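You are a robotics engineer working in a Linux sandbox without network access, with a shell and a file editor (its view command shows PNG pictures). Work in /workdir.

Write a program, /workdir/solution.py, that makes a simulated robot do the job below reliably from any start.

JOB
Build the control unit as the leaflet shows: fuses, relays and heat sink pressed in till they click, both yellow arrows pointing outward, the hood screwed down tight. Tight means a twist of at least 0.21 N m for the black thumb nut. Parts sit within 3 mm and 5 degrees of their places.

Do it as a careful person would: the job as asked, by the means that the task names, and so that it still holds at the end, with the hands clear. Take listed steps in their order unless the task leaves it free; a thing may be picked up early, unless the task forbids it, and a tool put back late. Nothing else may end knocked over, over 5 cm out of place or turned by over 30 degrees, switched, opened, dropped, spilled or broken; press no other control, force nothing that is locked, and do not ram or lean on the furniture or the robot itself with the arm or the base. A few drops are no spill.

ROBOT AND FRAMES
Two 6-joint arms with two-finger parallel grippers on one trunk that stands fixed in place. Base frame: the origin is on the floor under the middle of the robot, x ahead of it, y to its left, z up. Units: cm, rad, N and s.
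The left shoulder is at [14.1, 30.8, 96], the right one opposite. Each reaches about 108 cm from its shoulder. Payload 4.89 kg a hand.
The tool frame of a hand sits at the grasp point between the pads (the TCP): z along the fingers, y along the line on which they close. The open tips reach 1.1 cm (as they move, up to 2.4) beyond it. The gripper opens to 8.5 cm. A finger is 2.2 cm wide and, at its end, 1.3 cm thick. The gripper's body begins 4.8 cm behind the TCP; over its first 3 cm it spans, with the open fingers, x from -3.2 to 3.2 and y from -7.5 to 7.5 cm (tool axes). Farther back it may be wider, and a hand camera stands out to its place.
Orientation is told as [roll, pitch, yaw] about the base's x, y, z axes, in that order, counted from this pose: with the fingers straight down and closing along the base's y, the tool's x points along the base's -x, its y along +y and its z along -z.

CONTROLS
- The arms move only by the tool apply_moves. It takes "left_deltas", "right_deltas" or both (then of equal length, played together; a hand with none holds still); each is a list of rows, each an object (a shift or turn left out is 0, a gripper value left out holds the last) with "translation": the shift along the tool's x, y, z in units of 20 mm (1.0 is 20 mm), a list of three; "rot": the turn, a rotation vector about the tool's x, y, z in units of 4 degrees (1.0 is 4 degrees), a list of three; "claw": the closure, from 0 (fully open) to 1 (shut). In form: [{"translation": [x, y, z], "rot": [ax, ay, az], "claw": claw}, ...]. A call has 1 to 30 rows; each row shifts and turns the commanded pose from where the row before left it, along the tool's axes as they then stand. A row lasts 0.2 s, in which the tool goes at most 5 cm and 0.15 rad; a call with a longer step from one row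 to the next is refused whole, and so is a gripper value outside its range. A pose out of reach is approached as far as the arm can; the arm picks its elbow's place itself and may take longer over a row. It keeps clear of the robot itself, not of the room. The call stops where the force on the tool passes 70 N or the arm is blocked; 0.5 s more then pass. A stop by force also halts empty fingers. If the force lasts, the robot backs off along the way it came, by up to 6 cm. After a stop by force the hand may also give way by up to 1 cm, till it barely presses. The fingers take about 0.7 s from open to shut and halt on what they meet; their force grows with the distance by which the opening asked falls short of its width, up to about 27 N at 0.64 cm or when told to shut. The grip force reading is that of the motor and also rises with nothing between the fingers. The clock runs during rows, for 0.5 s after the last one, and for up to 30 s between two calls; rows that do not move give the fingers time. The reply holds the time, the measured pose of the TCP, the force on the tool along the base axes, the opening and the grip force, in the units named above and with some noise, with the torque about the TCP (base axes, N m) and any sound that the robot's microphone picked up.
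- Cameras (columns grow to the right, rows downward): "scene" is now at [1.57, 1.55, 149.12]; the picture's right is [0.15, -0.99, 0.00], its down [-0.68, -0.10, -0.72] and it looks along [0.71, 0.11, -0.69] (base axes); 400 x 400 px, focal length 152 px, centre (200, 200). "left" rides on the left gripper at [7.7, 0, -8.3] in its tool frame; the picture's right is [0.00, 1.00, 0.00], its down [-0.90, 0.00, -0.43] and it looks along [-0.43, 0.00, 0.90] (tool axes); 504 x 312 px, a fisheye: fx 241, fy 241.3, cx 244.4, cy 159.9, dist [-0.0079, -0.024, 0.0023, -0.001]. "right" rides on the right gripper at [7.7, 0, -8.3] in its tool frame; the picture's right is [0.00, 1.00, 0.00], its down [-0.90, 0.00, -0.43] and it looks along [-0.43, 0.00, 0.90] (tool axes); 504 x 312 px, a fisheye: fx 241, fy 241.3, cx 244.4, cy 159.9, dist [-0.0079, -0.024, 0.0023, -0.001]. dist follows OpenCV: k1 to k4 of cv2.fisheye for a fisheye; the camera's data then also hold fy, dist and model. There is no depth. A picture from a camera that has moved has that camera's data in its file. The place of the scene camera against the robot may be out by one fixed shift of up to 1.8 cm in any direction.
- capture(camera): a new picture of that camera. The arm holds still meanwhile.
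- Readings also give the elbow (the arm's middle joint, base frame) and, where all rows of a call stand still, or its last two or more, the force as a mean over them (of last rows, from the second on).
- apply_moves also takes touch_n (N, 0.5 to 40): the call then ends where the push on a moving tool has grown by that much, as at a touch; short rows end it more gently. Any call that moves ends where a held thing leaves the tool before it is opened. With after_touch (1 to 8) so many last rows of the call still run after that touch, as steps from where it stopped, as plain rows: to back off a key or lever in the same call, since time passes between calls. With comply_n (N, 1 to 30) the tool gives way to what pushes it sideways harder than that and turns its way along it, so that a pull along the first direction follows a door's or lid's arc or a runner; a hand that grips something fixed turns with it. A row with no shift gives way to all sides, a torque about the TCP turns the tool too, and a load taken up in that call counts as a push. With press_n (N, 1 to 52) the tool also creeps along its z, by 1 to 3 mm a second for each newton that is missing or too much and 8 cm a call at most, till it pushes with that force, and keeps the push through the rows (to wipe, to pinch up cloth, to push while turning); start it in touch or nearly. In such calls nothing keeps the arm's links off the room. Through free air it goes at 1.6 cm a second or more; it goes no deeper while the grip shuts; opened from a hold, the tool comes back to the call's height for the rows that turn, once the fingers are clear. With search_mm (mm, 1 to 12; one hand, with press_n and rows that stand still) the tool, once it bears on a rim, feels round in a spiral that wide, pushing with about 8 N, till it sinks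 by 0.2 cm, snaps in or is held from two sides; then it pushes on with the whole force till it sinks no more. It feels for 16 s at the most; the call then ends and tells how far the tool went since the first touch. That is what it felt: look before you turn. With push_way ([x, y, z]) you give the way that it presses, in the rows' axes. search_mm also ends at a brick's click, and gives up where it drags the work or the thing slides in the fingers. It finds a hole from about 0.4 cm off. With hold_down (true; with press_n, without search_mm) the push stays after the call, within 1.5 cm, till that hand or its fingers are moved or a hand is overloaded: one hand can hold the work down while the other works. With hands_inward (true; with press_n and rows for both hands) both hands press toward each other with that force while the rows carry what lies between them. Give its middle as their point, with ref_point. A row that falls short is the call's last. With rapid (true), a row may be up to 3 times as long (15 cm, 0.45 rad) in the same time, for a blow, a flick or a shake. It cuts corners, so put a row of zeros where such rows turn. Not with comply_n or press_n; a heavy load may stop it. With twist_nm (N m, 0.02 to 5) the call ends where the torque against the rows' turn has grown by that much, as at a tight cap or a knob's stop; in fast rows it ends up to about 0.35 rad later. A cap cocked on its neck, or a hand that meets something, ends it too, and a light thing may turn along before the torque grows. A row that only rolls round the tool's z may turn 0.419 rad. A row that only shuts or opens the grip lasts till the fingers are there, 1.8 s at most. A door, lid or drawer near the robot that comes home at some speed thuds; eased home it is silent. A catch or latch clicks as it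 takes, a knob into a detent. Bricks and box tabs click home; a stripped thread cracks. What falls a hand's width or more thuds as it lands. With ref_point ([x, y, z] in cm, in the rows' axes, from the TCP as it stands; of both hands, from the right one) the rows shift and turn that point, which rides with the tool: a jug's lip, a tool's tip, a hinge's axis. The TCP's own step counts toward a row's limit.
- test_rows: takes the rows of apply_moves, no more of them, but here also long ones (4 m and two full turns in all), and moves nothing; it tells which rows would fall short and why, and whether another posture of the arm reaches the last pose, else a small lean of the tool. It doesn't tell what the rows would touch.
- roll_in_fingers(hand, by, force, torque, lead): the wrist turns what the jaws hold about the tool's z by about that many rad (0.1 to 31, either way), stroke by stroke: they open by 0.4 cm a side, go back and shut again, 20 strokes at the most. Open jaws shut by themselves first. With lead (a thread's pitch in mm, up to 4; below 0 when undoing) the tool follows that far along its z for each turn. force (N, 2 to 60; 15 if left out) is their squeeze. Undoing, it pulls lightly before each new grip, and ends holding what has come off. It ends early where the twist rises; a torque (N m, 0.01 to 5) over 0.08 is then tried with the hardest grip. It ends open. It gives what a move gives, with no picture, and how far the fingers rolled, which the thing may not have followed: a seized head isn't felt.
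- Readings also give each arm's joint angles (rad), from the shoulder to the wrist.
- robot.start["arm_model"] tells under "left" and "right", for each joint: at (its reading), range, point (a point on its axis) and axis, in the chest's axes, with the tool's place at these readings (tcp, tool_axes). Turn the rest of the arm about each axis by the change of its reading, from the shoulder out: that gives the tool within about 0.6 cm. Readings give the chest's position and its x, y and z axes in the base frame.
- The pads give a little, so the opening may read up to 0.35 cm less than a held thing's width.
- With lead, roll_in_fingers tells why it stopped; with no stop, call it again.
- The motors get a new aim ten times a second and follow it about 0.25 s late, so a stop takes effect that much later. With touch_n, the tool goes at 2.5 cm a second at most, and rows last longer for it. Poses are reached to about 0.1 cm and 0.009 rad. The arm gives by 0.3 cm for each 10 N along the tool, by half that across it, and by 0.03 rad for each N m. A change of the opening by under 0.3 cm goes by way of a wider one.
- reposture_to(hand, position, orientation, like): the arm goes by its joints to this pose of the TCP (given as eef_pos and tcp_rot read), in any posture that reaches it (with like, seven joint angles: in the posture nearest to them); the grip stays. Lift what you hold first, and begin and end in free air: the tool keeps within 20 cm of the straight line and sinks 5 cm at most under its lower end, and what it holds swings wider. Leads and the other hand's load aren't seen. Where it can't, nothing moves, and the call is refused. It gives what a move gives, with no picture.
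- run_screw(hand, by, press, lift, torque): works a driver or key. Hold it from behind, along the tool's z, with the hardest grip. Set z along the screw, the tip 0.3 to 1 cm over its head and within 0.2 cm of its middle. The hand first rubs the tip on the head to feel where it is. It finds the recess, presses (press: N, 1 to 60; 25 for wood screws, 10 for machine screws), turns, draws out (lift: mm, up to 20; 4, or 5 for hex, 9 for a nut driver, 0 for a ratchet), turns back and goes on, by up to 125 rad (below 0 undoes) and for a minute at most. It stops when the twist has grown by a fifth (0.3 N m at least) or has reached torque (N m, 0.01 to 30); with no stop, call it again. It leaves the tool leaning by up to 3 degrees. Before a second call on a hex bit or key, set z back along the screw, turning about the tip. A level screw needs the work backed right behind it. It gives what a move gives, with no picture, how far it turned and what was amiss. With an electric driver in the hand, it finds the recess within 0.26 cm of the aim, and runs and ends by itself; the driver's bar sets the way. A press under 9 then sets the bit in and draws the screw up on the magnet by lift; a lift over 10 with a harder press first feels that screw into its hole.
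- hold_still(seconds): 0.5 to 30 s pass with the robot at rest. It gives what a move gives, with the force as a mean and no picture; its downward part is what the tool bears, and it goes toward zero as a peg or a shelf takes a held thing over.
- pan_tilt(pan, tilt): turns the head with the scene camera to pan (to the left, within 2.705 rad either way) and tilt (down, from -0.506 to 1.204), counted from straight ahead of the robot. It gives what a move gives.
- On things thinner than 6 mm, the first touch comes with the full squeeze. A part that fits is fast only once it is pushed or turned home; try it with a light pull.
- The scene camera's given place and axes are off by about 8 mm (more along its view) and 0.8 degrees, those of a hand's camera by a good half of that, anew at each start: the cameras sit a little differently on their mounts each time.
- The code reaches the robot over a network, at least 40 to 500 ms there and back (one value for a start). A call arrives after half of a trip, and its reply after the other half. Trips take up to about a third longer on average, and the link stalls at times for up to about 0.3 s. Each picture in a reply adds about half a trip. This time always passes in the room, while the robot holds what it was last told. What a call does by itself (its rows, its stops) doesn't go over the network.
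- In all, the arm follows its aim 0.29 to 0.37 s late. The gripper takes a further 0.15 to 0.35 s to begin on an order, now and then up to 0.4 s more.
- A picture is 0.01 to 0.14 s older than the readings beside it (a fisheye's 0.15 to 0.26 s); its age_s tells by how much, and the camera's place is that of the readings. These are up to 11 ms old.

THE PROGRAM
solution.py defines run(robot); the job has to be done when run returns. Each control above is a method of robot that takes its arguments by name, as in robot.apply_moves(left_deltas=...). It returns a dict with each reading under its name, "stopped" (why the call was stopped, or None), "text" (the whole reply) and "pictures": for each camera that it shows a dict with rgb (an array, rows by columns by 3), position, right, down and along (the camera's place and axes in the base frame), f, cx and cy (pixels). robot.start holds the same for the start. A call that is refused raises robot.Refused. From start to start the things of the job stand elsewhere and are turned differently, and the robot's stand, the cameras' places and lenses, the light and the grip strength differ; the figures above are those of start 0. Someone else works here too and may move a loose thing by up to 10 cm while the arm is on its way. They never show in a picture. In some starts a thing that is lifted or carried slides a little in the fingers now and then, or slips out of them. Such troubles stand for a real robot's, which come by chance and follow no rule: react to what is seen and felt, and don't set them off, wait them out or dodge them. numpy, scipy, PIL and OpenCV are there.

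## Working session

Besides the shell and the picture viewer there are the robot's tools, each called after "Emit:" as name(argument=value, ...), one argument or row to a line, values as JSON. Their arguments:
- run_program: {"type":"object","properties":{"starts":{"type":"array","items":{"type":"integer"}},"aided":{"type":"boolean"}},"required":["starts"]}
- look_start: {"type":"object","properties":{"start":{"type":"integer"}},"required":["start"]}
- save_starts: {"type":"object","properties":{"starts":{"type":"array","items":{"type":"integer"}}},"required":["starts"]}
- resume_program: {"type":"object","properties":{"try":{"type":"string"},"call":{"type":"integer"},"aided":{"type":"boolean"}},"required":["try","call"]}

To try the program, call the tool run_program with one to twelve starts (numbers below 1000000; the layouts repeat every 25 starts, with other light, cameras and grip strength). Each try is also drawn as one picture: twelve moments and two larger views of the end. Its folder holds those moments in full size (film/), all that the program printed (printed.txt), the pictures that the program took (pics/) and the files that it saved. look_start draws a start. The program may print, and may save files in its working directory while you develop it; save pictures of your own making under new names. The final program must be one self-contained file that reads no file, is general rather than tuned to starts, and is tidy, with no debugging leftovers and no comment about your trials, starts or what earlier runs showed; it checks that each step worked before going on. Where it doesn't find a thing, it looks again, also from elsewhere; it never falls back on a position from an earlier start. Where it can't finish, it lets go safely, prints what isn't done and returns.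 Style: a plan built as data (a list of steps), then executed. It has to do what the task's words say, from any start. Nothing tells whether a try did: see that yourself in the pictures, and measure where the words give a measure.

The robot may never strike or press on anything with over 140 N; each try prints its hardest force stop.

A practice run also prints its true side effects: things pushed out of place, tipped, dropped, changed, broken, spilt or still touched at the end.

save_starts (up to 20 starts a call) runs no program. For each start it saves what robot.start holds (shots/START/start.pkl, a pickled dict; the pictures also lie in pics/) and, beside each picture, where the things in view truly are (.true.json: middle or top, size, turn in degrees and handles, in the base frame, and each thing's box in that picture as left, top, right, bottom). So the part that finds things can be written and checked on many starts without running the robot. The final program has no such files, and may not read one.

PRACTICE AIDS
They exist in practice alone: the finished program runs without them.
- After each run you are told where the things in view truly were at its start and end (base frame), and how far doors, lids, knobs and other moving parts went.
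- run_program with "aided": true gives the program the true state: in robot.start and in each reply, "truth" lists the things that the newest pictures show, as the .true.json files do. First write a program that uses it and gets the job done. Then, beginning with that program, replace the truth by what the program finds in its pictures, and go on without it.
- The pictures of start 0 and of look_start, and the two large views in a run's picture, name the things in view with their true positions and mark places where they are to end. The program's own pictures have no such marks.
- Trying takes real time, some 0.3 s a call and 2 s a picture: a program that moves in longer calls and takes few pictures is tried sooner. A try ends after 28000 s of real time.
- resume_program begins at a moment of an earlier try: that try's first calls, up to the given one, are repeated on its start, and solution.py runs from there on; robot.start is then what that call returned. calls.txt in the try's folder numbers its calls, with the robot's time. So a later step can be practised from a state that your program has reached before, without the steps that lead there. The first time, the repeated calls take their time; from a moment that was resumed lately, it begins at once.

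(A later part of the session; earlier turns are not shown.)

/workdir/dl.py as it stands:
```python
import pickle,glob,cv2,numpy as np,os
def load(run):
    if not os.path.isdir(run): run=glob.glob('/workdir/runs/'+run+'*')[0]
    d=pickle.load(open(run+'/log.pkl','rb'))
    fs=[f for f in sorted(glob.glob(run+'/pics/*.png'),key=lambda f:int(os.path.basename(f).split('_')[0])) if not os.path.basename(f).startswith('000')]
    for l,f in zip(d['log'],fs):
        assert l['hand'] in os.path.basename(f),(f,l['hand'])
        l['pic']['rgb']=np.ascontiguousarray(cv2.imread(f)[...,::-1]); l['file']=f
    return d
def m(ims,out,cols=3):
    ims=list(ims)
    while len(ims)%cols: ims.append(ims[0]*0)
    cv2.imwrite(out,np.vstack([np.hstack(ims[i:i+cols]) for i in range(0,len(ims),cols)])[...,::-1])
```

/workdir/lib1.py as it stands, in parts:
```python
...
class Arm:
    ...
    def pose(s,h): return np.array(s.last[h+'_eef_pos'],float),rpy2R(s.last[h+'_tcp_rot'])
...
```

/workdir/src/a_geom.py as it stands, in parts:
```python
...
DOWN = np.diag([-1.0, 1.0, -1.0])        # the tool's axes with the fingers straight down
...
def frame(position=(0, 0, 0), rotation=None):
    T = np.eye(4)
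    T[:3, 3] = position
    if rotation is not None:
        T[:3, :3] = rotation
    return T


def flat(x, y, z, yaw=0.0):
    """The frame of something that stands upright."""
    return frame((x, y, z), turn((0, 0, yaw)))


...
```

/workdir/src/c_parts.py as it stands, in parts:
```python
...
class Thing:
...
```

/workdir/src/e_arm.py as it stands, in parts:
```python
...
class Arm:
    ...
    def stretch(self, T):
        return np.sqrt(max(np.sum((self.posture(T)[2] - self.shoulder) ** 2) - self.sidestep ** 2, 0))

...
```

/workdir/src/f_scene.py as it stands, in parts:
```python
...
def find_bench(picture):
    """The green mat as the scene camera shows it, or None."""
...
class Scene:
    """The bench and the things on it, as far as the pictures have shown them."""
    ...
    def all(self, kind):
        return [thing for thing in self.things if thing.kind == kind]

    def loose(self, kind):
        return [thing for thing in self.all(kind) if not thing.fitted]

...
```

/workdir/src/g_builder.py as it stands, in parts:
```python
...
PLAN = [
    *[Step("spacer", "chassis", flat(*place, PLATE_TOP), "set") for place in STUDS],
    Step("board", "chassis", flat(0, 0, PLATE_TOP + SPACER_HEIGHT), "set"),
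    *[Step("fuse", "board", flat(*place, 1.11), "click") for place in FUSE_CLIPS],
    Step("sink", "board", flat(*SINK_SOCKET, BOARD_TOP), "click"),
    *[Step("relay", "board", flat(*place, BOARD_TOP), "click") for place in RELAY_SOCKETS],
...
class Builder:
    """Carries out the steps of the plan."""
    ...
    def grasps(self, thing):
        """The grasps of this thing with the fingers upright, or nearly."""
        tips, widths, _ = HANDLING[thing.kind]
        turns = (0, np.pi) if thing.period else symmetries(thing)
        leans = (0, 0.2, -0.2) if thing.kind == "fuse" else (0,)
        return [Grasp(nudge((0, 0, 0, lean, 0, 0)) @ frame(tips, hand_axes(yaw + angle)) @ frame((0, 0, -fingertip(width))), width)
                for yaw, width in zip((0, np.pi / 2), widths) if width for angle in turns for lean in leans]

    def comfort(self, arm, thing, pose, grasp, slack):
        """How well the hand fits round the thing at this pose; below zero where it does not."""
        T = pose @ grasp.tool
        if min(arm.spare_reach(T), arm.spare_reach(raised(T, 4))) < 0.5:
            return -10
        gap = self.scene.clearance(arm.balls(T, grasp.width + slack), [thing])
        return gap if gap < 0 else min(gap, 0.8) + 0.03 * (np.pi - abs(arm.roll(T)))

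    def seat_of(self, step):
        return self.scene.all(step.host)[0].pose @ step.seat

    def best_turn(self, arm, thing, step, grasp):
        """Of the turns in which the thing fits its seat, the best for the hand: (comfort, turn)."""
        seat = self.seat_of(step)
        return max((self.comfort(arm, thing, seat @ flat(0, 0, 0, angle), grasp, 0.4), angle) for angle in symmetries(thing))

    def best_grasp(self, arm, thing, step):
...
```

Emit:
resume_program(
  try="010_start17",
  call=212,
  aided=true,
)

```text
start 17: the program ran to its end; ended at 651 s after 135 calls; force stops 0; side effects: none; picture: runs/011_start17/film.png
truly, at the start (base frame, cm): control board middle [69.6, 45.3, 75.4], turned 100.0 degrees; white spacer middle [79.3, 64.2, 74.6], turned -30.0 degrees; white spacer middle [80.3, 35.3, 74.6], turned 169.0 degrees; white spacer middle [63.1, 29.7, 74.6], turned 107.0 degrees; cooling fan middle [86.3, 16.1, 76.5], turned 72.0 degrees; mains inlet middle [64.4, 16.5, 75.6], turned 58.0 degrees; clear hood middle [78.3, -12.3, 78.7], turned -93.0 degrees; cartridge fuse middle [88.6, 39.2, 75.3], turned -56.0 degrees; plug-in relay middle [85.4, 55.7, 75.2], turned 163.0 degrees; plug-in relay middle [78.7, 57.7, 75.2], turned 109.0 degrees; heat sink middle [92.6, 29.9, 75.2], turned -89.0 degrees; black thumb nut middle [84.8, 10.8, 74.9], turned 23.0 degrees; black thumb nut middle [66.7, -10.7, 74.9], turned -160.0 degrees; steel chassis middle [74.7, 21.0, 77.9], turned -90.0 degrees
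truly, at the end (base frame, cm): control board middle [69.6, 45.3, 75.4], turned 100.0 degrees; white spacer middle [79.3, 64.2, 74.6], turned -30.0 degrees; white spacer middle [92.9, 22.7, 74.6], turned -145.0 degrees; white spacer middle [70.7, 15.0, 75.3], turned 105.0 degrees; white spacer middle [70.7, 27.0, 75.3], turned 48.0 degrees; cooling fan middle [86.3, 16.1, 76.5], turned 72.0 degrees; mains inlet middle [74.7, 11.4, 76.3], turned -90.0 degrees; clear hood middle [78.3, -12.3, 78.7], turned -93.0 degrees; cartridge fuse middle [71.9, 22.7, 75.4], turned -148.0 degrees; cartridge fuse middle [73.2, 22.4, 75.4], turned -148.0 degrees; plug-in relay middle [76.6, 25.9, 75.9], turned 90.0 degrees; plug-in relay middle [72.9, 25.5, 75.9], turned -91.0 degrees; heat sink middle [77.6, 17.7, 75.9], turned -90.0 degrees; black thumb nut middle [84.8, 10.8, 74.9], turned 23.0 degrees; black thumb nut middle [66.7, -10.7, 74.9], turned -160.0 degrees; fuse rest middle [69.9, 19.0, 75.3], turned -108.0 degrees
u 14
[325 609s hover inlet] hover **MISSED board [69.6 45.3 74. ]; **MISSED fuse [72.2 22.4 75.5]; **MISSED fuse [73.6 21.5 75.8]; **MISSED rest [69.8 19.  74.7] 
[328 618s close inlet] close look 0.651 [0.003 0.018 0.    0.    0.    0.   ] truth-est [ 0.05  0.03 -0.02] yaw -0.3 tilt 0
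[331 624s close inlet] gripped 2.010 [-0.2  0.1  0.2] [0.015 0.091 0.088 0.003 0.002 0.001]
[333 626s held inlet] hold 2.010 0.531 0.598 [-0.07   0.016  0.003  0.     0.    -0.001] truth-est [ 0.04 -0.04  0.01] yaw -0.3 tilt 0
[333 626s held inlet] comfort -0.021 2.000
[335 633s seat inlet] hold 2.010 0.613 0.610 [ 0.039  0.002 -0.024  0.     0.001 -0.   ] truth-est [ 0.09  0.04 -0.01] yaw 0.1 tilt 0
[335 633s seat inlet] host 0.432 [0.034 0.051 0.    0.    0.    0.006]
[335 633s seat inlet] align [ 0.141  0.08  -0.033  0.001 -0.005  0.001]
[337 635s seat inlet] hold 2.010 0.595 0.602 [-0.01   0.001 -0.007  0.     0.    -0.   ] truth-est [ 0.08  0.03 -0.02] yaw 0.1 tilt 0
[337 635s seat inlet] host 0.447 [ 0.014 -0.016  0.     0.     0.    -0.   ]
[337 635s seat inlet] align [ 0.036  0.055  0.053  0.001 -0.005  0.   ]
[339 637s seat inlet] hold 2.010 0.604 0.603 [ 0.004 -0.    -0.006  0.     0.    -0.   ] truth-est [ 0.07  0.03 -0.03] yaw 0.1 tilt 0
[339 637s seat inlet] host 0.446 [-0.015 -0.009  0.     0.     0.    -0.001]
[339 637s seat inlet] align [-0.     0.042  0.049  0.     0.003 -0.001]
[340 640s seat inlet] lowered stopped in row 10 (left hand): the force on the tool changed by as much as was asked; the commanded pose now lies on the row's line, as far along as the tool got 0.107 [-0.1 -0.6 -0.3] left_wrist_torque: [0.01, 0.02, -0.02] | left_gripper_width: 2.01 | left_finger_force: 40.9 | stopped in row 10 (left hand): the force on the tool changed by as much as was asked; the commanded pose now lies on the row's line, as far along as the tool got
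[342 643s lowered inlet] eased 0.104 [-0.6 -0.3  2.7]
[347 651s done inlet] done 0.594 [-0.057 -0.073  0.128 -0.027  0.006 -0.006] truth-est [ 0.07 -0.01  0.05] yaw 0.1 tilt 0
======== step 11 fan call 347 clock 650.6 cpu 19
Traceback (most recent call last):
  File "solution.py", line 1359, in run
    _run(SPY)
    ~~~~^^^^^
  File "solution.py", line 1259, in run
    builder.carry_out(step)
    ~~~~~~~~~~~~~~~~~^^^^^^
  File "solution.py", line 1249, in carry_out
    raise Trouble("the %s is out of reach" % step.kind)
<run_path>.Trouble: the fan is out of reach

real 217 s, cpu 18 s, calls 347, pictures 49, clock 650.6
```

```bash
cd /workdir && sed -e 's/the force on the tool changed by as much as was asked; the commanded pose now lies on the row.s line, as far along as the tool got/TOUCH/g' runs/011_start17/printed.txt | cut -c1-260 | head -90; ls runs/011_start17; head -3 runs/011_start17/calls.txt;  wc -l runs/011_start17/calls.txt; diff <(head -212 runs/011_start17/calls.txt) runs/010_start17/calls.txt | head -20
```

```text
======== step 7 sink call 212 clock 398.4 cpu 1
[214 405s hover sink] hover **MISSED board [69.6 45.3 74. ]; **MISSED spacer [79.3 64.2 74. ]; **MISSED fuse [72.7 22.5 75.6]; **MISSED fuse [73.2 20.9 75.9] 
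[218 417s close sink] close look 0.649 [ 0.007  0.037  0.     0.     0.    -0.005] truth-est [ 0.04 -0.03 -0.02] yaw -0.0 tilt 0
[221 423s close sink] gripped 2.200 [-0.5 -0.3  0.3] [-0.064 -0.095 -0.04   0.002  0.001  0.   ]
[223 425s held sink] hold 2.200 0.622 0.679 [-0.033  0.013 -0.002 -0.    -0.001  0.001] truth-est [0.08 0.   0.  ] yaw 0.0 tilt 0
[223 425s held sink] comfort 0.383 2.200
[225 429s seat sink] hold 2.200 0.679 0.681 [-0.007  0.002  0.009  0.    -0.     0.001] truth-est [ 0.03  0.04 -0.03] yaw 0.1 tilt 0
[225 429s seat sink] host 0.020 [-0.038  0.016  0.     0.     0.     0.001]
[225 429s seat sink] align [-0.253  0.111 -0.065  0.001  0.     0.004]
[227 431s seat sink] hold 2.200 0.679 0.679 [-0.006  0.001  0.007  0.    -0.     0.001] truth-est [ 0.04  0.06 -0.02] yaw 0.2 tilt 0
[227 431s seat sink] host 0.024 [-0.01   0.039  0.     0.     0.     0.005]
[227 431s seat sink] align [-0.134  0.084 -0.05   0.002  0.001  0.009]
[229 433s seat sink] hold 2.200 0.679 0.679 [-0.006  0.     0.007  0.    -0.     0.001] truth-est [0.04 0.09 0.02] yaw -0.3 tilt 0
[229 433s seat sink] host 0.013 [0.007 0.017 0.    0.    0.    0.002]
[229 433s seat sink] align [-0.016  0.143 -0.013  0.002  0.     0.002]
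[231 438s seat sink] lowered None -0.314 [-0.3  0.  -1.2] left_mean force: [0.5, -0.11, -0.47] | left_wrist_torque: [0.01, 0.0, -0.01] | left_gripper_width: 2.2 | left_finger_force: 40.6
[233 441s lowered sink] pressed 8 None -1.298 [-1.6  0.8  6.4] left_mean force: [-1.36, 0.51, 5.17] | left_wrist_torque: [-0.08, 0.07, -0.01] | left_gripper_width: 2.2 | left_finger_force: 40.8
[235 445s pressed sink] pressed 12 None -1.287 [-0.8  1.  11.6] left_mean force: [-1.33, 0.94, 11.44] | left_wrist_torque: [-0.05, 0.1, 0.03] | left_gripper_width: 2.2 | left_finger_force: 41.2
[237 448s pressed sink] pressed 16 None -1.310 [-0.9  0.2 15.3] left_mean force: [-1.25, 1.38, 15.41] | left_wrist_torque: [-0.09, 0.08, 0.03] | left_gripper_width: 2.2 | left_finger_force: 40.9
[239 451s pressed sink] pressed 20 None -1.304 [-1.6 -0.6 20.9] left_mean force: [-1.87, -0.4, 19.32] | left_wrist_torque: [-0.08, 0.13, 0.02] | left_gripper_width: 2.2 | left_finger_force: 41.0
[241 454s pressed sink] pressed 26 None -1.299 [-0.7 -0.6 24.8] left_mean force: [-1.46, -0.21, 24.77] | left_wrist_torque: [-0.09, 0.13, 0.04] | left_gripper_width: 2.2 | left_finger_force: 41.0
[243 458s pressed sink] pressed 36 None -1.322 [-4.1  0.9 36.7] left_mean force: [-3.77, 0.61, 35.14] | left_wrist_torque: [-0.1, 0.15, 0.03] | left_gripper_width: 2.2 | left_finger_force: 41.3
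[245 460s pressed sink] eased -1.288 [-0.2 -0.9 -0.6]
[250 468s done sink] done 0.461 [-0.056 -0.01  -0.426  0.064  0.019 -0.01 ] truth-est [-0.04  0.05 -1.31] yaw -0.5 tilt 0
======== step 8 relay call 250 clock 468.4 cpu 4
[252 473s hover relay] hover **MISSED board [69.6 45.3 74. ]; **MISSED fuse [72.7 22.5 75.6]; **MISSED fuse [73.2 20.9 75.9] 
[255 481s close relay] close look 0.694 [ 0.012 -0.006  0.     0.     0.    -0.004] truth-est [ 0.07  0.02 -0.02] yaw 0.5 tilt 0
[258 486s close relay] gripped 2.100 [ 0.8 -0.4 -0.6] [ 0.143 -0.048 -0.113  0.004 -0.    -0.005]
[260 488s held relay] hold 2.100 0.629 0.641 [-0.023  0.001  0.027 -0.     0.    -0.   ] truth-est [0.06 0.06 0.04] yaw 0.2 tilt 0
[260 488s held relay] comfort 0.817 2.100
[262 492s seat relay] hold 2.100 0.679 0.681 [-0.009  0.009  0.019  0.     0.001  0.   ] truth-est [0.04 0.03 0.04] yaw 0.4 tilt 0
[262 492s seat relay] host 0.042 [-0.04  -0.163  0.     0.     0.    -0.007]
[262 492s seat relay] align [ 0.005 -0.207  0.212 -0.002  0.003 -0.01 ]
[264 495s seat relay] hold 2.100 0.662 0.667 [-0.008  0.006  0.013 -0.     0.001 -0.   ] truth-est [-0.01  0.06  0.07] yaw -0.1 tilt 0
[264 495s seat relay] host -0.003 [-0.023  0.027  0.     0.     0.    -0.005]
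[264 495s seat relay] align [-0.043  0.037  0.041 -0.002  0.003 -0.006]
[265 498s seat relay] lowered None -0.249 [-1.1  0.  -0.2] left_mean force: [-0.14, -0.23, 0.06] | left_wrist_torque: [-0.04, 0.01, 0.03] | left_gripper_width: 2.1 | left_finger_force: 40.3
[267 501s lowered relay] pressed 8 None -0.748 [-3.6  0.2  8. ] left_mean force: [-2.85, 0.08, 6.85] | left_wrist_torque: [0.08, -0.1, -0.01] | left_gripper_width: 2.1 | left_finger_force: 41.2
[269 504s pressed relay] pressed 12 None -0.747 [-3.7  0.8  9.6] left_mean force: [-4.67, 0.19, 11.19] | left_wrist_torque: [0.11, -0.11, 0.02] | left_gripper_width: 2.1 | left_finger_force: 40.7
[271 508s pressed relay] pressed 16 None -0.769 [-5.9 -0.3 16.6] left_mean force: [-6.38, 0.38, 15.4] | left_wrist_torque: [0.17, -0.14, 0.01] | left_gripper_width: 2.1 | left_finger_force: 40.7
[273 511s pressed relay] pressed 20 None -0.776 [-8.4  0.  19.3] left_mean force: [-7.82, 0.37, 19.47] | left_wrist_torque: [0.22, -0.22, 0.06] | left_gripper_width: 2.1 | left_finger_force: 40.3
[275 514s pressed relay] pressed 26 None -0.787 [-8.9  1.  22.9] left_mean force: [-9.84, 0.51, 25.32] | left_wrist_torque: [0.24, -0.26, 0.09] | left_gripper_width: 2.1 | left_finger_force: 40.8
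[277 517s pressed relay] pressed 36 None -0.814 [-13.8   0.5  35.9] left_mean force: [-14.1, 0.88, 35.26] | left_wrist_torque: [0.42, -0.39, 0.09] | left_gripper_width: 2.1 | left_finger_force: 41.1
[279 520s pressed relay] eased -0.730 [ 0.2 -0.4  2.3]
[284 527s done relay] done 0.404 [-0.054 -0.031 -0.382  0.056 -0.043  0.003] truth-est [-0.07  0.13 -1.31] yaw 0.2 tilt 0
======== step 9 relay call 284 clock 527.2 cpu 8
[286 535s hover relay] hover **MISSED board [69.6 45.3 74. ]; **MISSED fuse [72.8 22.5 75.6]; **MISSED rest [69.9 18.3 74.7] 
[289 545s close relay] close look 0.660 [-0.032  0.002  0.     0.     0.     0.001] truth-est [ 0.06  0.02 -0.02] yaw 0.3 tilt 0
[292 550s close relay] gripped 2.150 [-0.5  0.4  0.4] [-0.042 -0.022  0.015  0.003 -0.001  0.004]
[294 552s held relay] hold 2.150 0.583 0.670 [-0.048  0.013  0.022 -0.     0.002  0.   ] truth-est [ 0.04 -0.04  0.06] yaw -0.5 tilt 0
[294 552s held relay] comfort 0.064 2.100
[297 561s seat relay] hold 2.070 0.641 0.646 [-0.004  0.007  0.009 -0.     0.002  0.   ] truth-est [ 0.05 -0.01  0.05] yaw 0.0 tilt 0
[297 561s seat relay] host 0.124 [-0.1  -0.06  0.    0.    0.   -0.01]
[297 561s seat relay] align [-0.116 -0.082 -0.075 -0.005  0.    -0.014]
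[299 563s seat relay] hold 2.070 0.654 0.657 [-0.006  0.004  0.01  -0.     0.002  0.   ] truth-est [0.02 0.05 0.06] yaw -0.3 tilt 1
[299 563s seat relay] host 0.089 [0.032 0.062 0.    0.    0.    0.005]
[299 563s seat relay] align [-0.012  0.061  0.027  0.     0.001  0.002]
[301 565s seat relay] hold 2.070 0.649 0.648 [-0.002  0.001  0.004 -0.     0.002 -0.   ] truth-est [0.04 0.03 0.08] yaw -0.3 tilt 1
[301 565s seat relay] host 0.077 [ 0.017 -0.05   0.     0.     0.    -0.   ]
[301 565s seat relay] align [ 0.104 -0.194  0.135 -0.002  0.001  0.001]
[303 570s seat relay] lowered None -0.316 [ 0.4  0.2 -0.8] left_mean force: [0.58, 0.07, -0.27] | left_wrist_torque: [-0.01, -0.02, -0.01] | left_gripper_width: 2.07 | left_finger_force: 40.5
[305 573s lowered relay] pressed 8 None -0.410 [0.3 0.3 7.5] left_mean force: [-0.05, -0.01, 7.16] | left_wrist_torque: [-0.11, -0.03, 0.0] | left_gripper_width: 2.07 | left_finger_force: 40.5
[307 576s pressed relay] pressed 12 None -0.432 [ 0.1  0.7 11.9] left_mean force: [0.13, 0.39, 10.92] | left_wrist_torque: [-0.11, -0.03, 0.0] | left_gripper_width: 2.07 | left_finger_force: 41.0
[309 580s pressed relay] pressed 16 None -1.319 [-0.3  0.5  4.1] left_mean force: [-0.65, 0.95, 11.36] | left_wrist_torque: [0.04, 0.09, -0.03] | left_gripper_width: 2.07 | left_finger_force: 41.0
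[311 583s pressed relay] pressed 20 None -1.369 [-2.9  1.6 21.4] left_mean force: [-3.0, 0.58, 18.53] | left_wrist_torque: [0.16, 0.13, 0.0] | left_gripper_width: 2.07 | left_finger_force: 40.4
[313 586s pressed relay] pressed 26 None -1.356 [-0.6 -1.2 26.3] left_mean force: [-3.18, 0.47, 25.33] | left_wrist_torque: [0.13, 0.14, 0.02] | left_gripper_width: 2.07 | left_finger_force: 41.3
[315 589s pressed relay] pressed 36 None -1.364 [-4.2  0.4 36. ] left_mean force: [-3.67, 0.16, 34.97] | left_wrist_torque: [0.24, 0.2, -0.05] | left_gripper_width: 2.07 | left_finger_force: 40.9
[317 592s pressed relay] eased -1.307 [-0.3 -1.1  1.2]
[322 600s done relay] done 0.339 [-0.107 -0.005 -0.164  0.01   0.006  0.001] truth-est [ 0.13  0.03 -1.29] yaw -0.4 tilt 0
======== step 10 inlet call 322 clock 599.6 cpu 14
[325 609s hover inlet] hover **MISSED board [69.6 45.3 74. ]; **MISSED fuse [72.2 22.4 75.5]; **MISSED fuse [73.6 21.5 75.8]; **MISSED rest [69.8 19.  74.7] 
[328 618s close inlet] close look 0.651 [0.003 0.018 0.    0.    0.    0.   ] truth-est [ 0.05  0.03 -0.02] yaw -0.3 tilt 0
[331 624s close inlet] gripped 2.010 [-0.2  0.1  0.2] [0.015 0.091 0.088 0.003 0.002 0.001]
[333 626s held inlet] hold 2.010 0.531 0.598 [-0.07   0.016  0.003  0.     0.    -0.001] truth-est [ 0.04 -0.04  0.01] yaw -0.3 tilt 0
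[333 626s held inlet] comfort -0.021 2.000
[335 633s seat inlet] hold 2.010 0.613 0.610 [ 0.039  0.002 -0.024  0.     0.001 -0.   ] truth-est [ 0.09  0.04 -0.01] yaw 0.1 tilt 0
[335 633s seat inlet] host 0.432 [0.034 0.051 0.    0.    0.    0.006]
[335 633s seat inlet] align [ 0.141  0.08  -0.033  0.001 -0.005  0.001]
[337 635s seat inlet] hold 2.010 0.595 0.602 [-0.01   0.001 -0.007  0.     0.    -0.   ] truth-est [ 0.08  0.03 -0.02] yaw 0.1 tilt 0
[337 635s seat inlet] host 0.447 [ 0.014 -0.016  0.     0.     0.    -0.   ]
[337 635s seat inlet] align [ 0.036  0.055  0.053  0.001 -0.005  0.   ]
[339 637s seat inlet] hold 2.010 0.604 0.603 [ 0.004 -0.    -0.006  0.     0.    -0.   ] truth-est [ 0.07  0.03 -0.03] yaw 0.1 tilt 0
[339 637s seat inlet] host 0.446 [-0.015 -0.009  0.     0.     0.    -0.001]
[339 637s seat inlet] align [-0.     0.042  0.049  0.     0.003 -0.001]
[340 640s seat inlet] lowered stopped in row 10 (left hand): TOUCH 0.107 [-0.1 -0.6 -0.3] left_wrist_torque: [0.01, 0.02, -0.02] | left_gripper_width: 2.01 | left_finger_force: 40.9 | stopped in row 10 (left hand): TOUCH
[342 643s lowered inlet] eased 0.104 [-0.6 -0.3  2.7]
[347 651s done inlet] done 0.594 [-0.057 -0.073  0.128 -0.027  0.006 -0.006] truth-est [ 0.07 -0.01  0.05] yaw 0.1 tilt 0
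======== step 11 fan call 347 clock 650.6 cpu 19
Traceback (most recent call last):
  File "solution.py", line 1359, in run
calls.txt
film
film.png
log.pkl
pics
printed.txt
solution.py
1 1.6 s apply_moves
2 3.3 s apply_moves
3 7.2 s apply_moves
347 runs/011_start17/calls.txt
4,212c4,212
< 4 11.3 s apply_moves
< 5 11.6 s capture
< 6 14.8 s apply_moves
< 7 14.9 s capture
< 8 18.3 s apply_moves
< 9 18.6 s capture
< 10 23.2 s apply_moves
< 11 27.5 s apply_moves
< 12 27.8 s capture
< 13 43.0 s apply_moves
< 14 46.2 s apply_moves
< 15 46.4 s capture
< 16 49.5 s apply_moves
< 17 49.6 s capture
< 18 52.8 s apply_moves
< 19 53.1 s capture
< 20 57.3 s apply_moves
< 21 57.4 s capture
< 22 61.4 s apply_moves
```

```bash
cd /workdir && cat >> tl.py <<'E'
def log(*a): pass
def tag(*a): pass
class FakeRobot:
    def __init__(s,n): s.start=pickle.load(open(f'/workdir/shots/{n}/start.pkl','rb'))
def layout(n):
    seen={}
    for f in glob.glob(f'/workdir/shots/{n}/**/*.true.json',recursive=True):
        d=json.load(open(f)); d=d if isinstance(d,list) else d.get('things',d.get('truth'))
        for t in d: seen[(t['name'],tuple(t['centre']))]=t
    out=[u for u in map(truthing,seen.values()) if u]
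    for u in out:
        if u.kind=='fan': u.pose=u.pose@flat(0,0,0,np.pi)
    return out
def fake_builder(n):
    b=Builder(FakeRobot(n)); b.scene=sc=Scene(*find_bench(b.robot.start['pictures']['scene']))
    sc.things=layout(n)
    if not sc.all('chassis'): sc.things.append(Thing('chassis',flat(74.7,26,74,-np.pi/2) if n not in (14,) else flat(73.3,-38.4,74,-np.pi/4)))
    ch=sc.all('chassis')[0]; ch.fitted=True
    if not sc.all('leaflet'): sc.things.append(Thing('leaflet',ch.pose@flat(8,31.5,0)))
    sc.wall=ch.pose@flat(0,52,0)
    b.fitter=min(b.arms,key=lambda a:a.stretch(frame(ch.place,DOWN)))
    return b
E
cat > t6.py <<'E'
from tl import *
for n in range(25):
    b=fake_builder(n); arm=b.fitter; out=[]
    for step in PLAN:
        th=b.scene.loose(step.kind)
        if not th:
            t=Thing(step.kind,b.seat_of(step)); t.fitted=True; b.scene.things.append(t); continue
        t=th[0]; g=b.best_grasp(arm,t,step)
        if g is None:
            out.append('%s:'%step.kind+' '.join('%.1f[%.1f,%.1f]'%(g.width,b.comfort(arm,t,t.pose,g,1.2),b.best_turn(arm,t,step,g)[0]) for g in b.grasps(t)[:4]))
        t.pose,t.fitted=b.seat_of(step),True
    print(n,arm.side,'; '.join(out))
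E
python t6.py
```

```text
0 left fan:5.0[-10.0,-0.3] 5.0[-10.0,-0.3] 1.5[-10.0,-10.0] 1.5[-10.0,0.9]; hood:1.1[-10.0,0.8] 1.1[-10.0,0.8]
1 left relay:2.1[-10.0,0.7] 2.1[-10.0,0.7] 2.8[-10.0,-0.1] 2.8[-10.0,-0.1]; hood:1.1[-10.0,0.9] 1.1[-10.0,0.9]
2 right hood:1.1[-10.0,0.9] 1.1[-10.0,0.9]; nut:2.8[-10.0,0.9] 2.8[-10.0,0.9] 2.8[-10.0,0.9] 2.8[-10.0,0.9]
3 left relay:2.1[-10.0,0.7] 2.1[-10.0,0.7] 2.8[-10.0,-0.1] 2.8[-10.0,-0.1]; hood:1.1[-10.0,0.8] 1.1[-10.0,0.8]
4 left hood:1.1[-10.0,0.8] 1.1[-10.0,0.8]
5 left inlet:5.0[-10.0,-1.4] 5.0[-10.0,-1.4] 2.0[-10.0,0.5] 2.0[-10.0,0.4]; hood:1.1[-10.0,0.9] 1.1[-10.0,0.9]
6 left inlet:5.0[-10.0,-1.4] 5.0[-10.0,-1.4] 2.0[-10.0,0.5] 2.0[-10.0,0.4]; hood:1.1[-10.0,0.9] 1.1[-10.0,0.9]; nut:2.8[-10.0,0.9] 2.8[-10.0,0.9] 2.8[-10.0,0.9] 2.8[-10.0,0.9]
7 left spacer:1.2[-10.0,0.4] 1.2[-10.0,0.4] 1.2[-10.0,0.4] 1.2[-10.0,0.4]; relay:2.1[-10.0,0.7] 2.1[-10.0,0.7] 2.8[-10.0,-0.1] 2.8[-10.0,-0.1]; hood:1.1[-10.0,0.9] 1.1[-10.0,0.9]; nut:2.8[-10.0,0.9] 2.8[-10.0,0.9] 2.8[-10.0,0.9] 2.8[-10.0,0.9]
8 left relay:2.1[-10.0,0.1] 2.1[-10.0,0.1] 2.8[-10.0,-0.1] 2.8[-10.0,-0.1]; hood:1.1[-10.0,0.8] 1.1[-10.0,0.8]
9 right fan:5.0[-10.0,-0.3] 5.0[-10.0,-0.3] 1.5[-10.0,0.8] 1.5[-10.0,0.9]; hood:1.1[-10.0,0.9] 1.1[-10.0,0.9]; nut:2.8[-10.0,0.9] 2.8[-10.0,0.9] 2.8[-10.0,0.9] 2.8[-10.0,0.9]
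10 right hood:1.1[-10.0,0.9] 1.1[-10.0,0.9]
11 right fan:5.0[-10.0,-0.3] 5.0[-10.0,-0.3] 1.5[-10.0,0.8] 1.5[-10.0,0.9]; hood:1.1[-10.0,0.9] 1.1[-10.0,0.9]
12 left relay:2.1[-10.0,0.1] 2.1[-10.0,0.1] 2.8[-10.0,-0.1] 2.8[-10.0,-0.1]; hood:1.1[-10.0,0.9] 1.1[-10.0,0.9]
13 left hood:1.1[-10.0,0.9] 1.1[-10.0,0.9]
14 right hood:1.1[-10.0,0.9] 1.1[-10.0,0.9]; nut:2.8[-10.0,0.9] 2.8[-10.0,0.9] 2.8[-10.0,0.9] 2.8[-10.0,0.9]; nut:2.8[-10.0,0.9] 2.8[-10.0,0.9] 2.8[-10.0,0.9] 2.8[-10.0,0.9]
15 left inlet:5.0[-10.0,-1.4] 5.0[-10.0,-1.4] 2.0[-10.0,0.5] 2.0[-10.0,0.4]; hood:1.1[-10.0,0.9] 1.1[-10.0,0.9]
16 right hood:1.1[-10.0,0.9] 1.1[-10.0,0.9]; nut:2.8[-10.0,0.9] 2.8[-10.0,0.9] 2.8[-10.0,0.9] 2.8[-10.0,0.9]
17 left fan:5.0[0.8,-0.3] 5.0[0.9,-0.3] 1.5[0.9,-10.0] 1.5[-10.0,0.9]
18 right inlet:5.0[-10.0,-1.4] 5.0[-10.0,-1.4] 2.0[-10.0,0.5] 2.0[-10.0,0.4]; fan:5.0[-10.0,-0.3] 5.0[-10.0,-0.3] 1.5[-10.0,0.8] 1.5[-10.0,0.9]; hood:1.1[-10.0,0.9] 1.1[-10.0,0.9]
19 left relay:2.1[-10.0,0.7] 2.1[-10.0,0.7] 2.8[-10.0,-0.1] 2.8[-10.0,-0.1]; hood:1.1[-10.0,0.9] 1.1[-10.0,0.9]; nut:2.8[-10.0,0.9] 2.8[-10.0,0.9] 2.8[-10.0,0.9] 2.8[-10.0,0.9]
20 left inlet:5.0[-10.0,-1.4] 5.0[-10.0,-1.4] 2.0[-10.0,0.5] 2.0[-10.0,0.4]; hood:1.1[-10.0,0.9] 1.1[-10.0,0.9]
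21 left spacer:1.2[-10.0,0.4] 1.2[-10.0,0.4] 1.2[-10.0,0.4] 1.2[-10.0,0.4]; spacer:1.2[-10.0,0.4] 1.2[-10.0,0.4] 1.2[-10.0,0.4] 1.2[-10.0,0.4]; spacer:1.2[-10.0,0.4] 1.2[-10.0,0.4] 1.2[-10.0,0.4] 1.2[-10.0,0.4]; sink:2.2[-10.0,0.3] 2.2[-10.0,0.3] 3.0[-10.0,-0.1] 3.0[-10.0,-0.1]; relay:2.1[-10.0,0.7] 2.1[-10.0,0.7] 2.8[-10.0,-0.1] 2.8[-10.0,-0.1]; inlet:5.0[-10.0,-1.4] 5.0[-10.0,-1.4] 2.0[-10.0,0.5] 2.0[-10.0,-10.0]; fan:5.0[-10.0,-0.3] 5.0[-10.0,-0.3] 1.5[-10.0,-10.0] 1.5[-10.0,0.9]; hood:1.1[-10.0,0.8] 1.1[-10.0,0.8]; nut:2.8[-10.0,0.9] 2.8[-10.0,0.9] 2.8[-10.0,0.9] 2.8[-10.0,0.9]; nut:2.8[-10.0,0.9] 2.8[-10.0,0.9] 2.8[-10.0,0.9] 2.8[-10.0,0.9]
22 left inlet:5.0[-10.0,-1.4] 5.0[-10.0,-1.4] 2.0[-10.0,0.5] 2.0[-10.0,0.4]; hood:1.1[-10.0,0.9] 1.1[-10.0,0.9]; nut:2.8[-10.0,0.9] 2.8[-10.0,0.9] 2.8[-10.0,0.9] 2.8[-10.0,0.9]
23 left relay:2.1[-10.0,0.7] 2.1[-10.0,0.7] 2.8[-10.0,-0.1] 2.8[-10.0,-0.1]; hood:1.1[-10.0,0.9] 1.1[-10.0,0.9]
24 left hood:1.1[-10.0,0.8] 1.1[-10.0,0.8]
```

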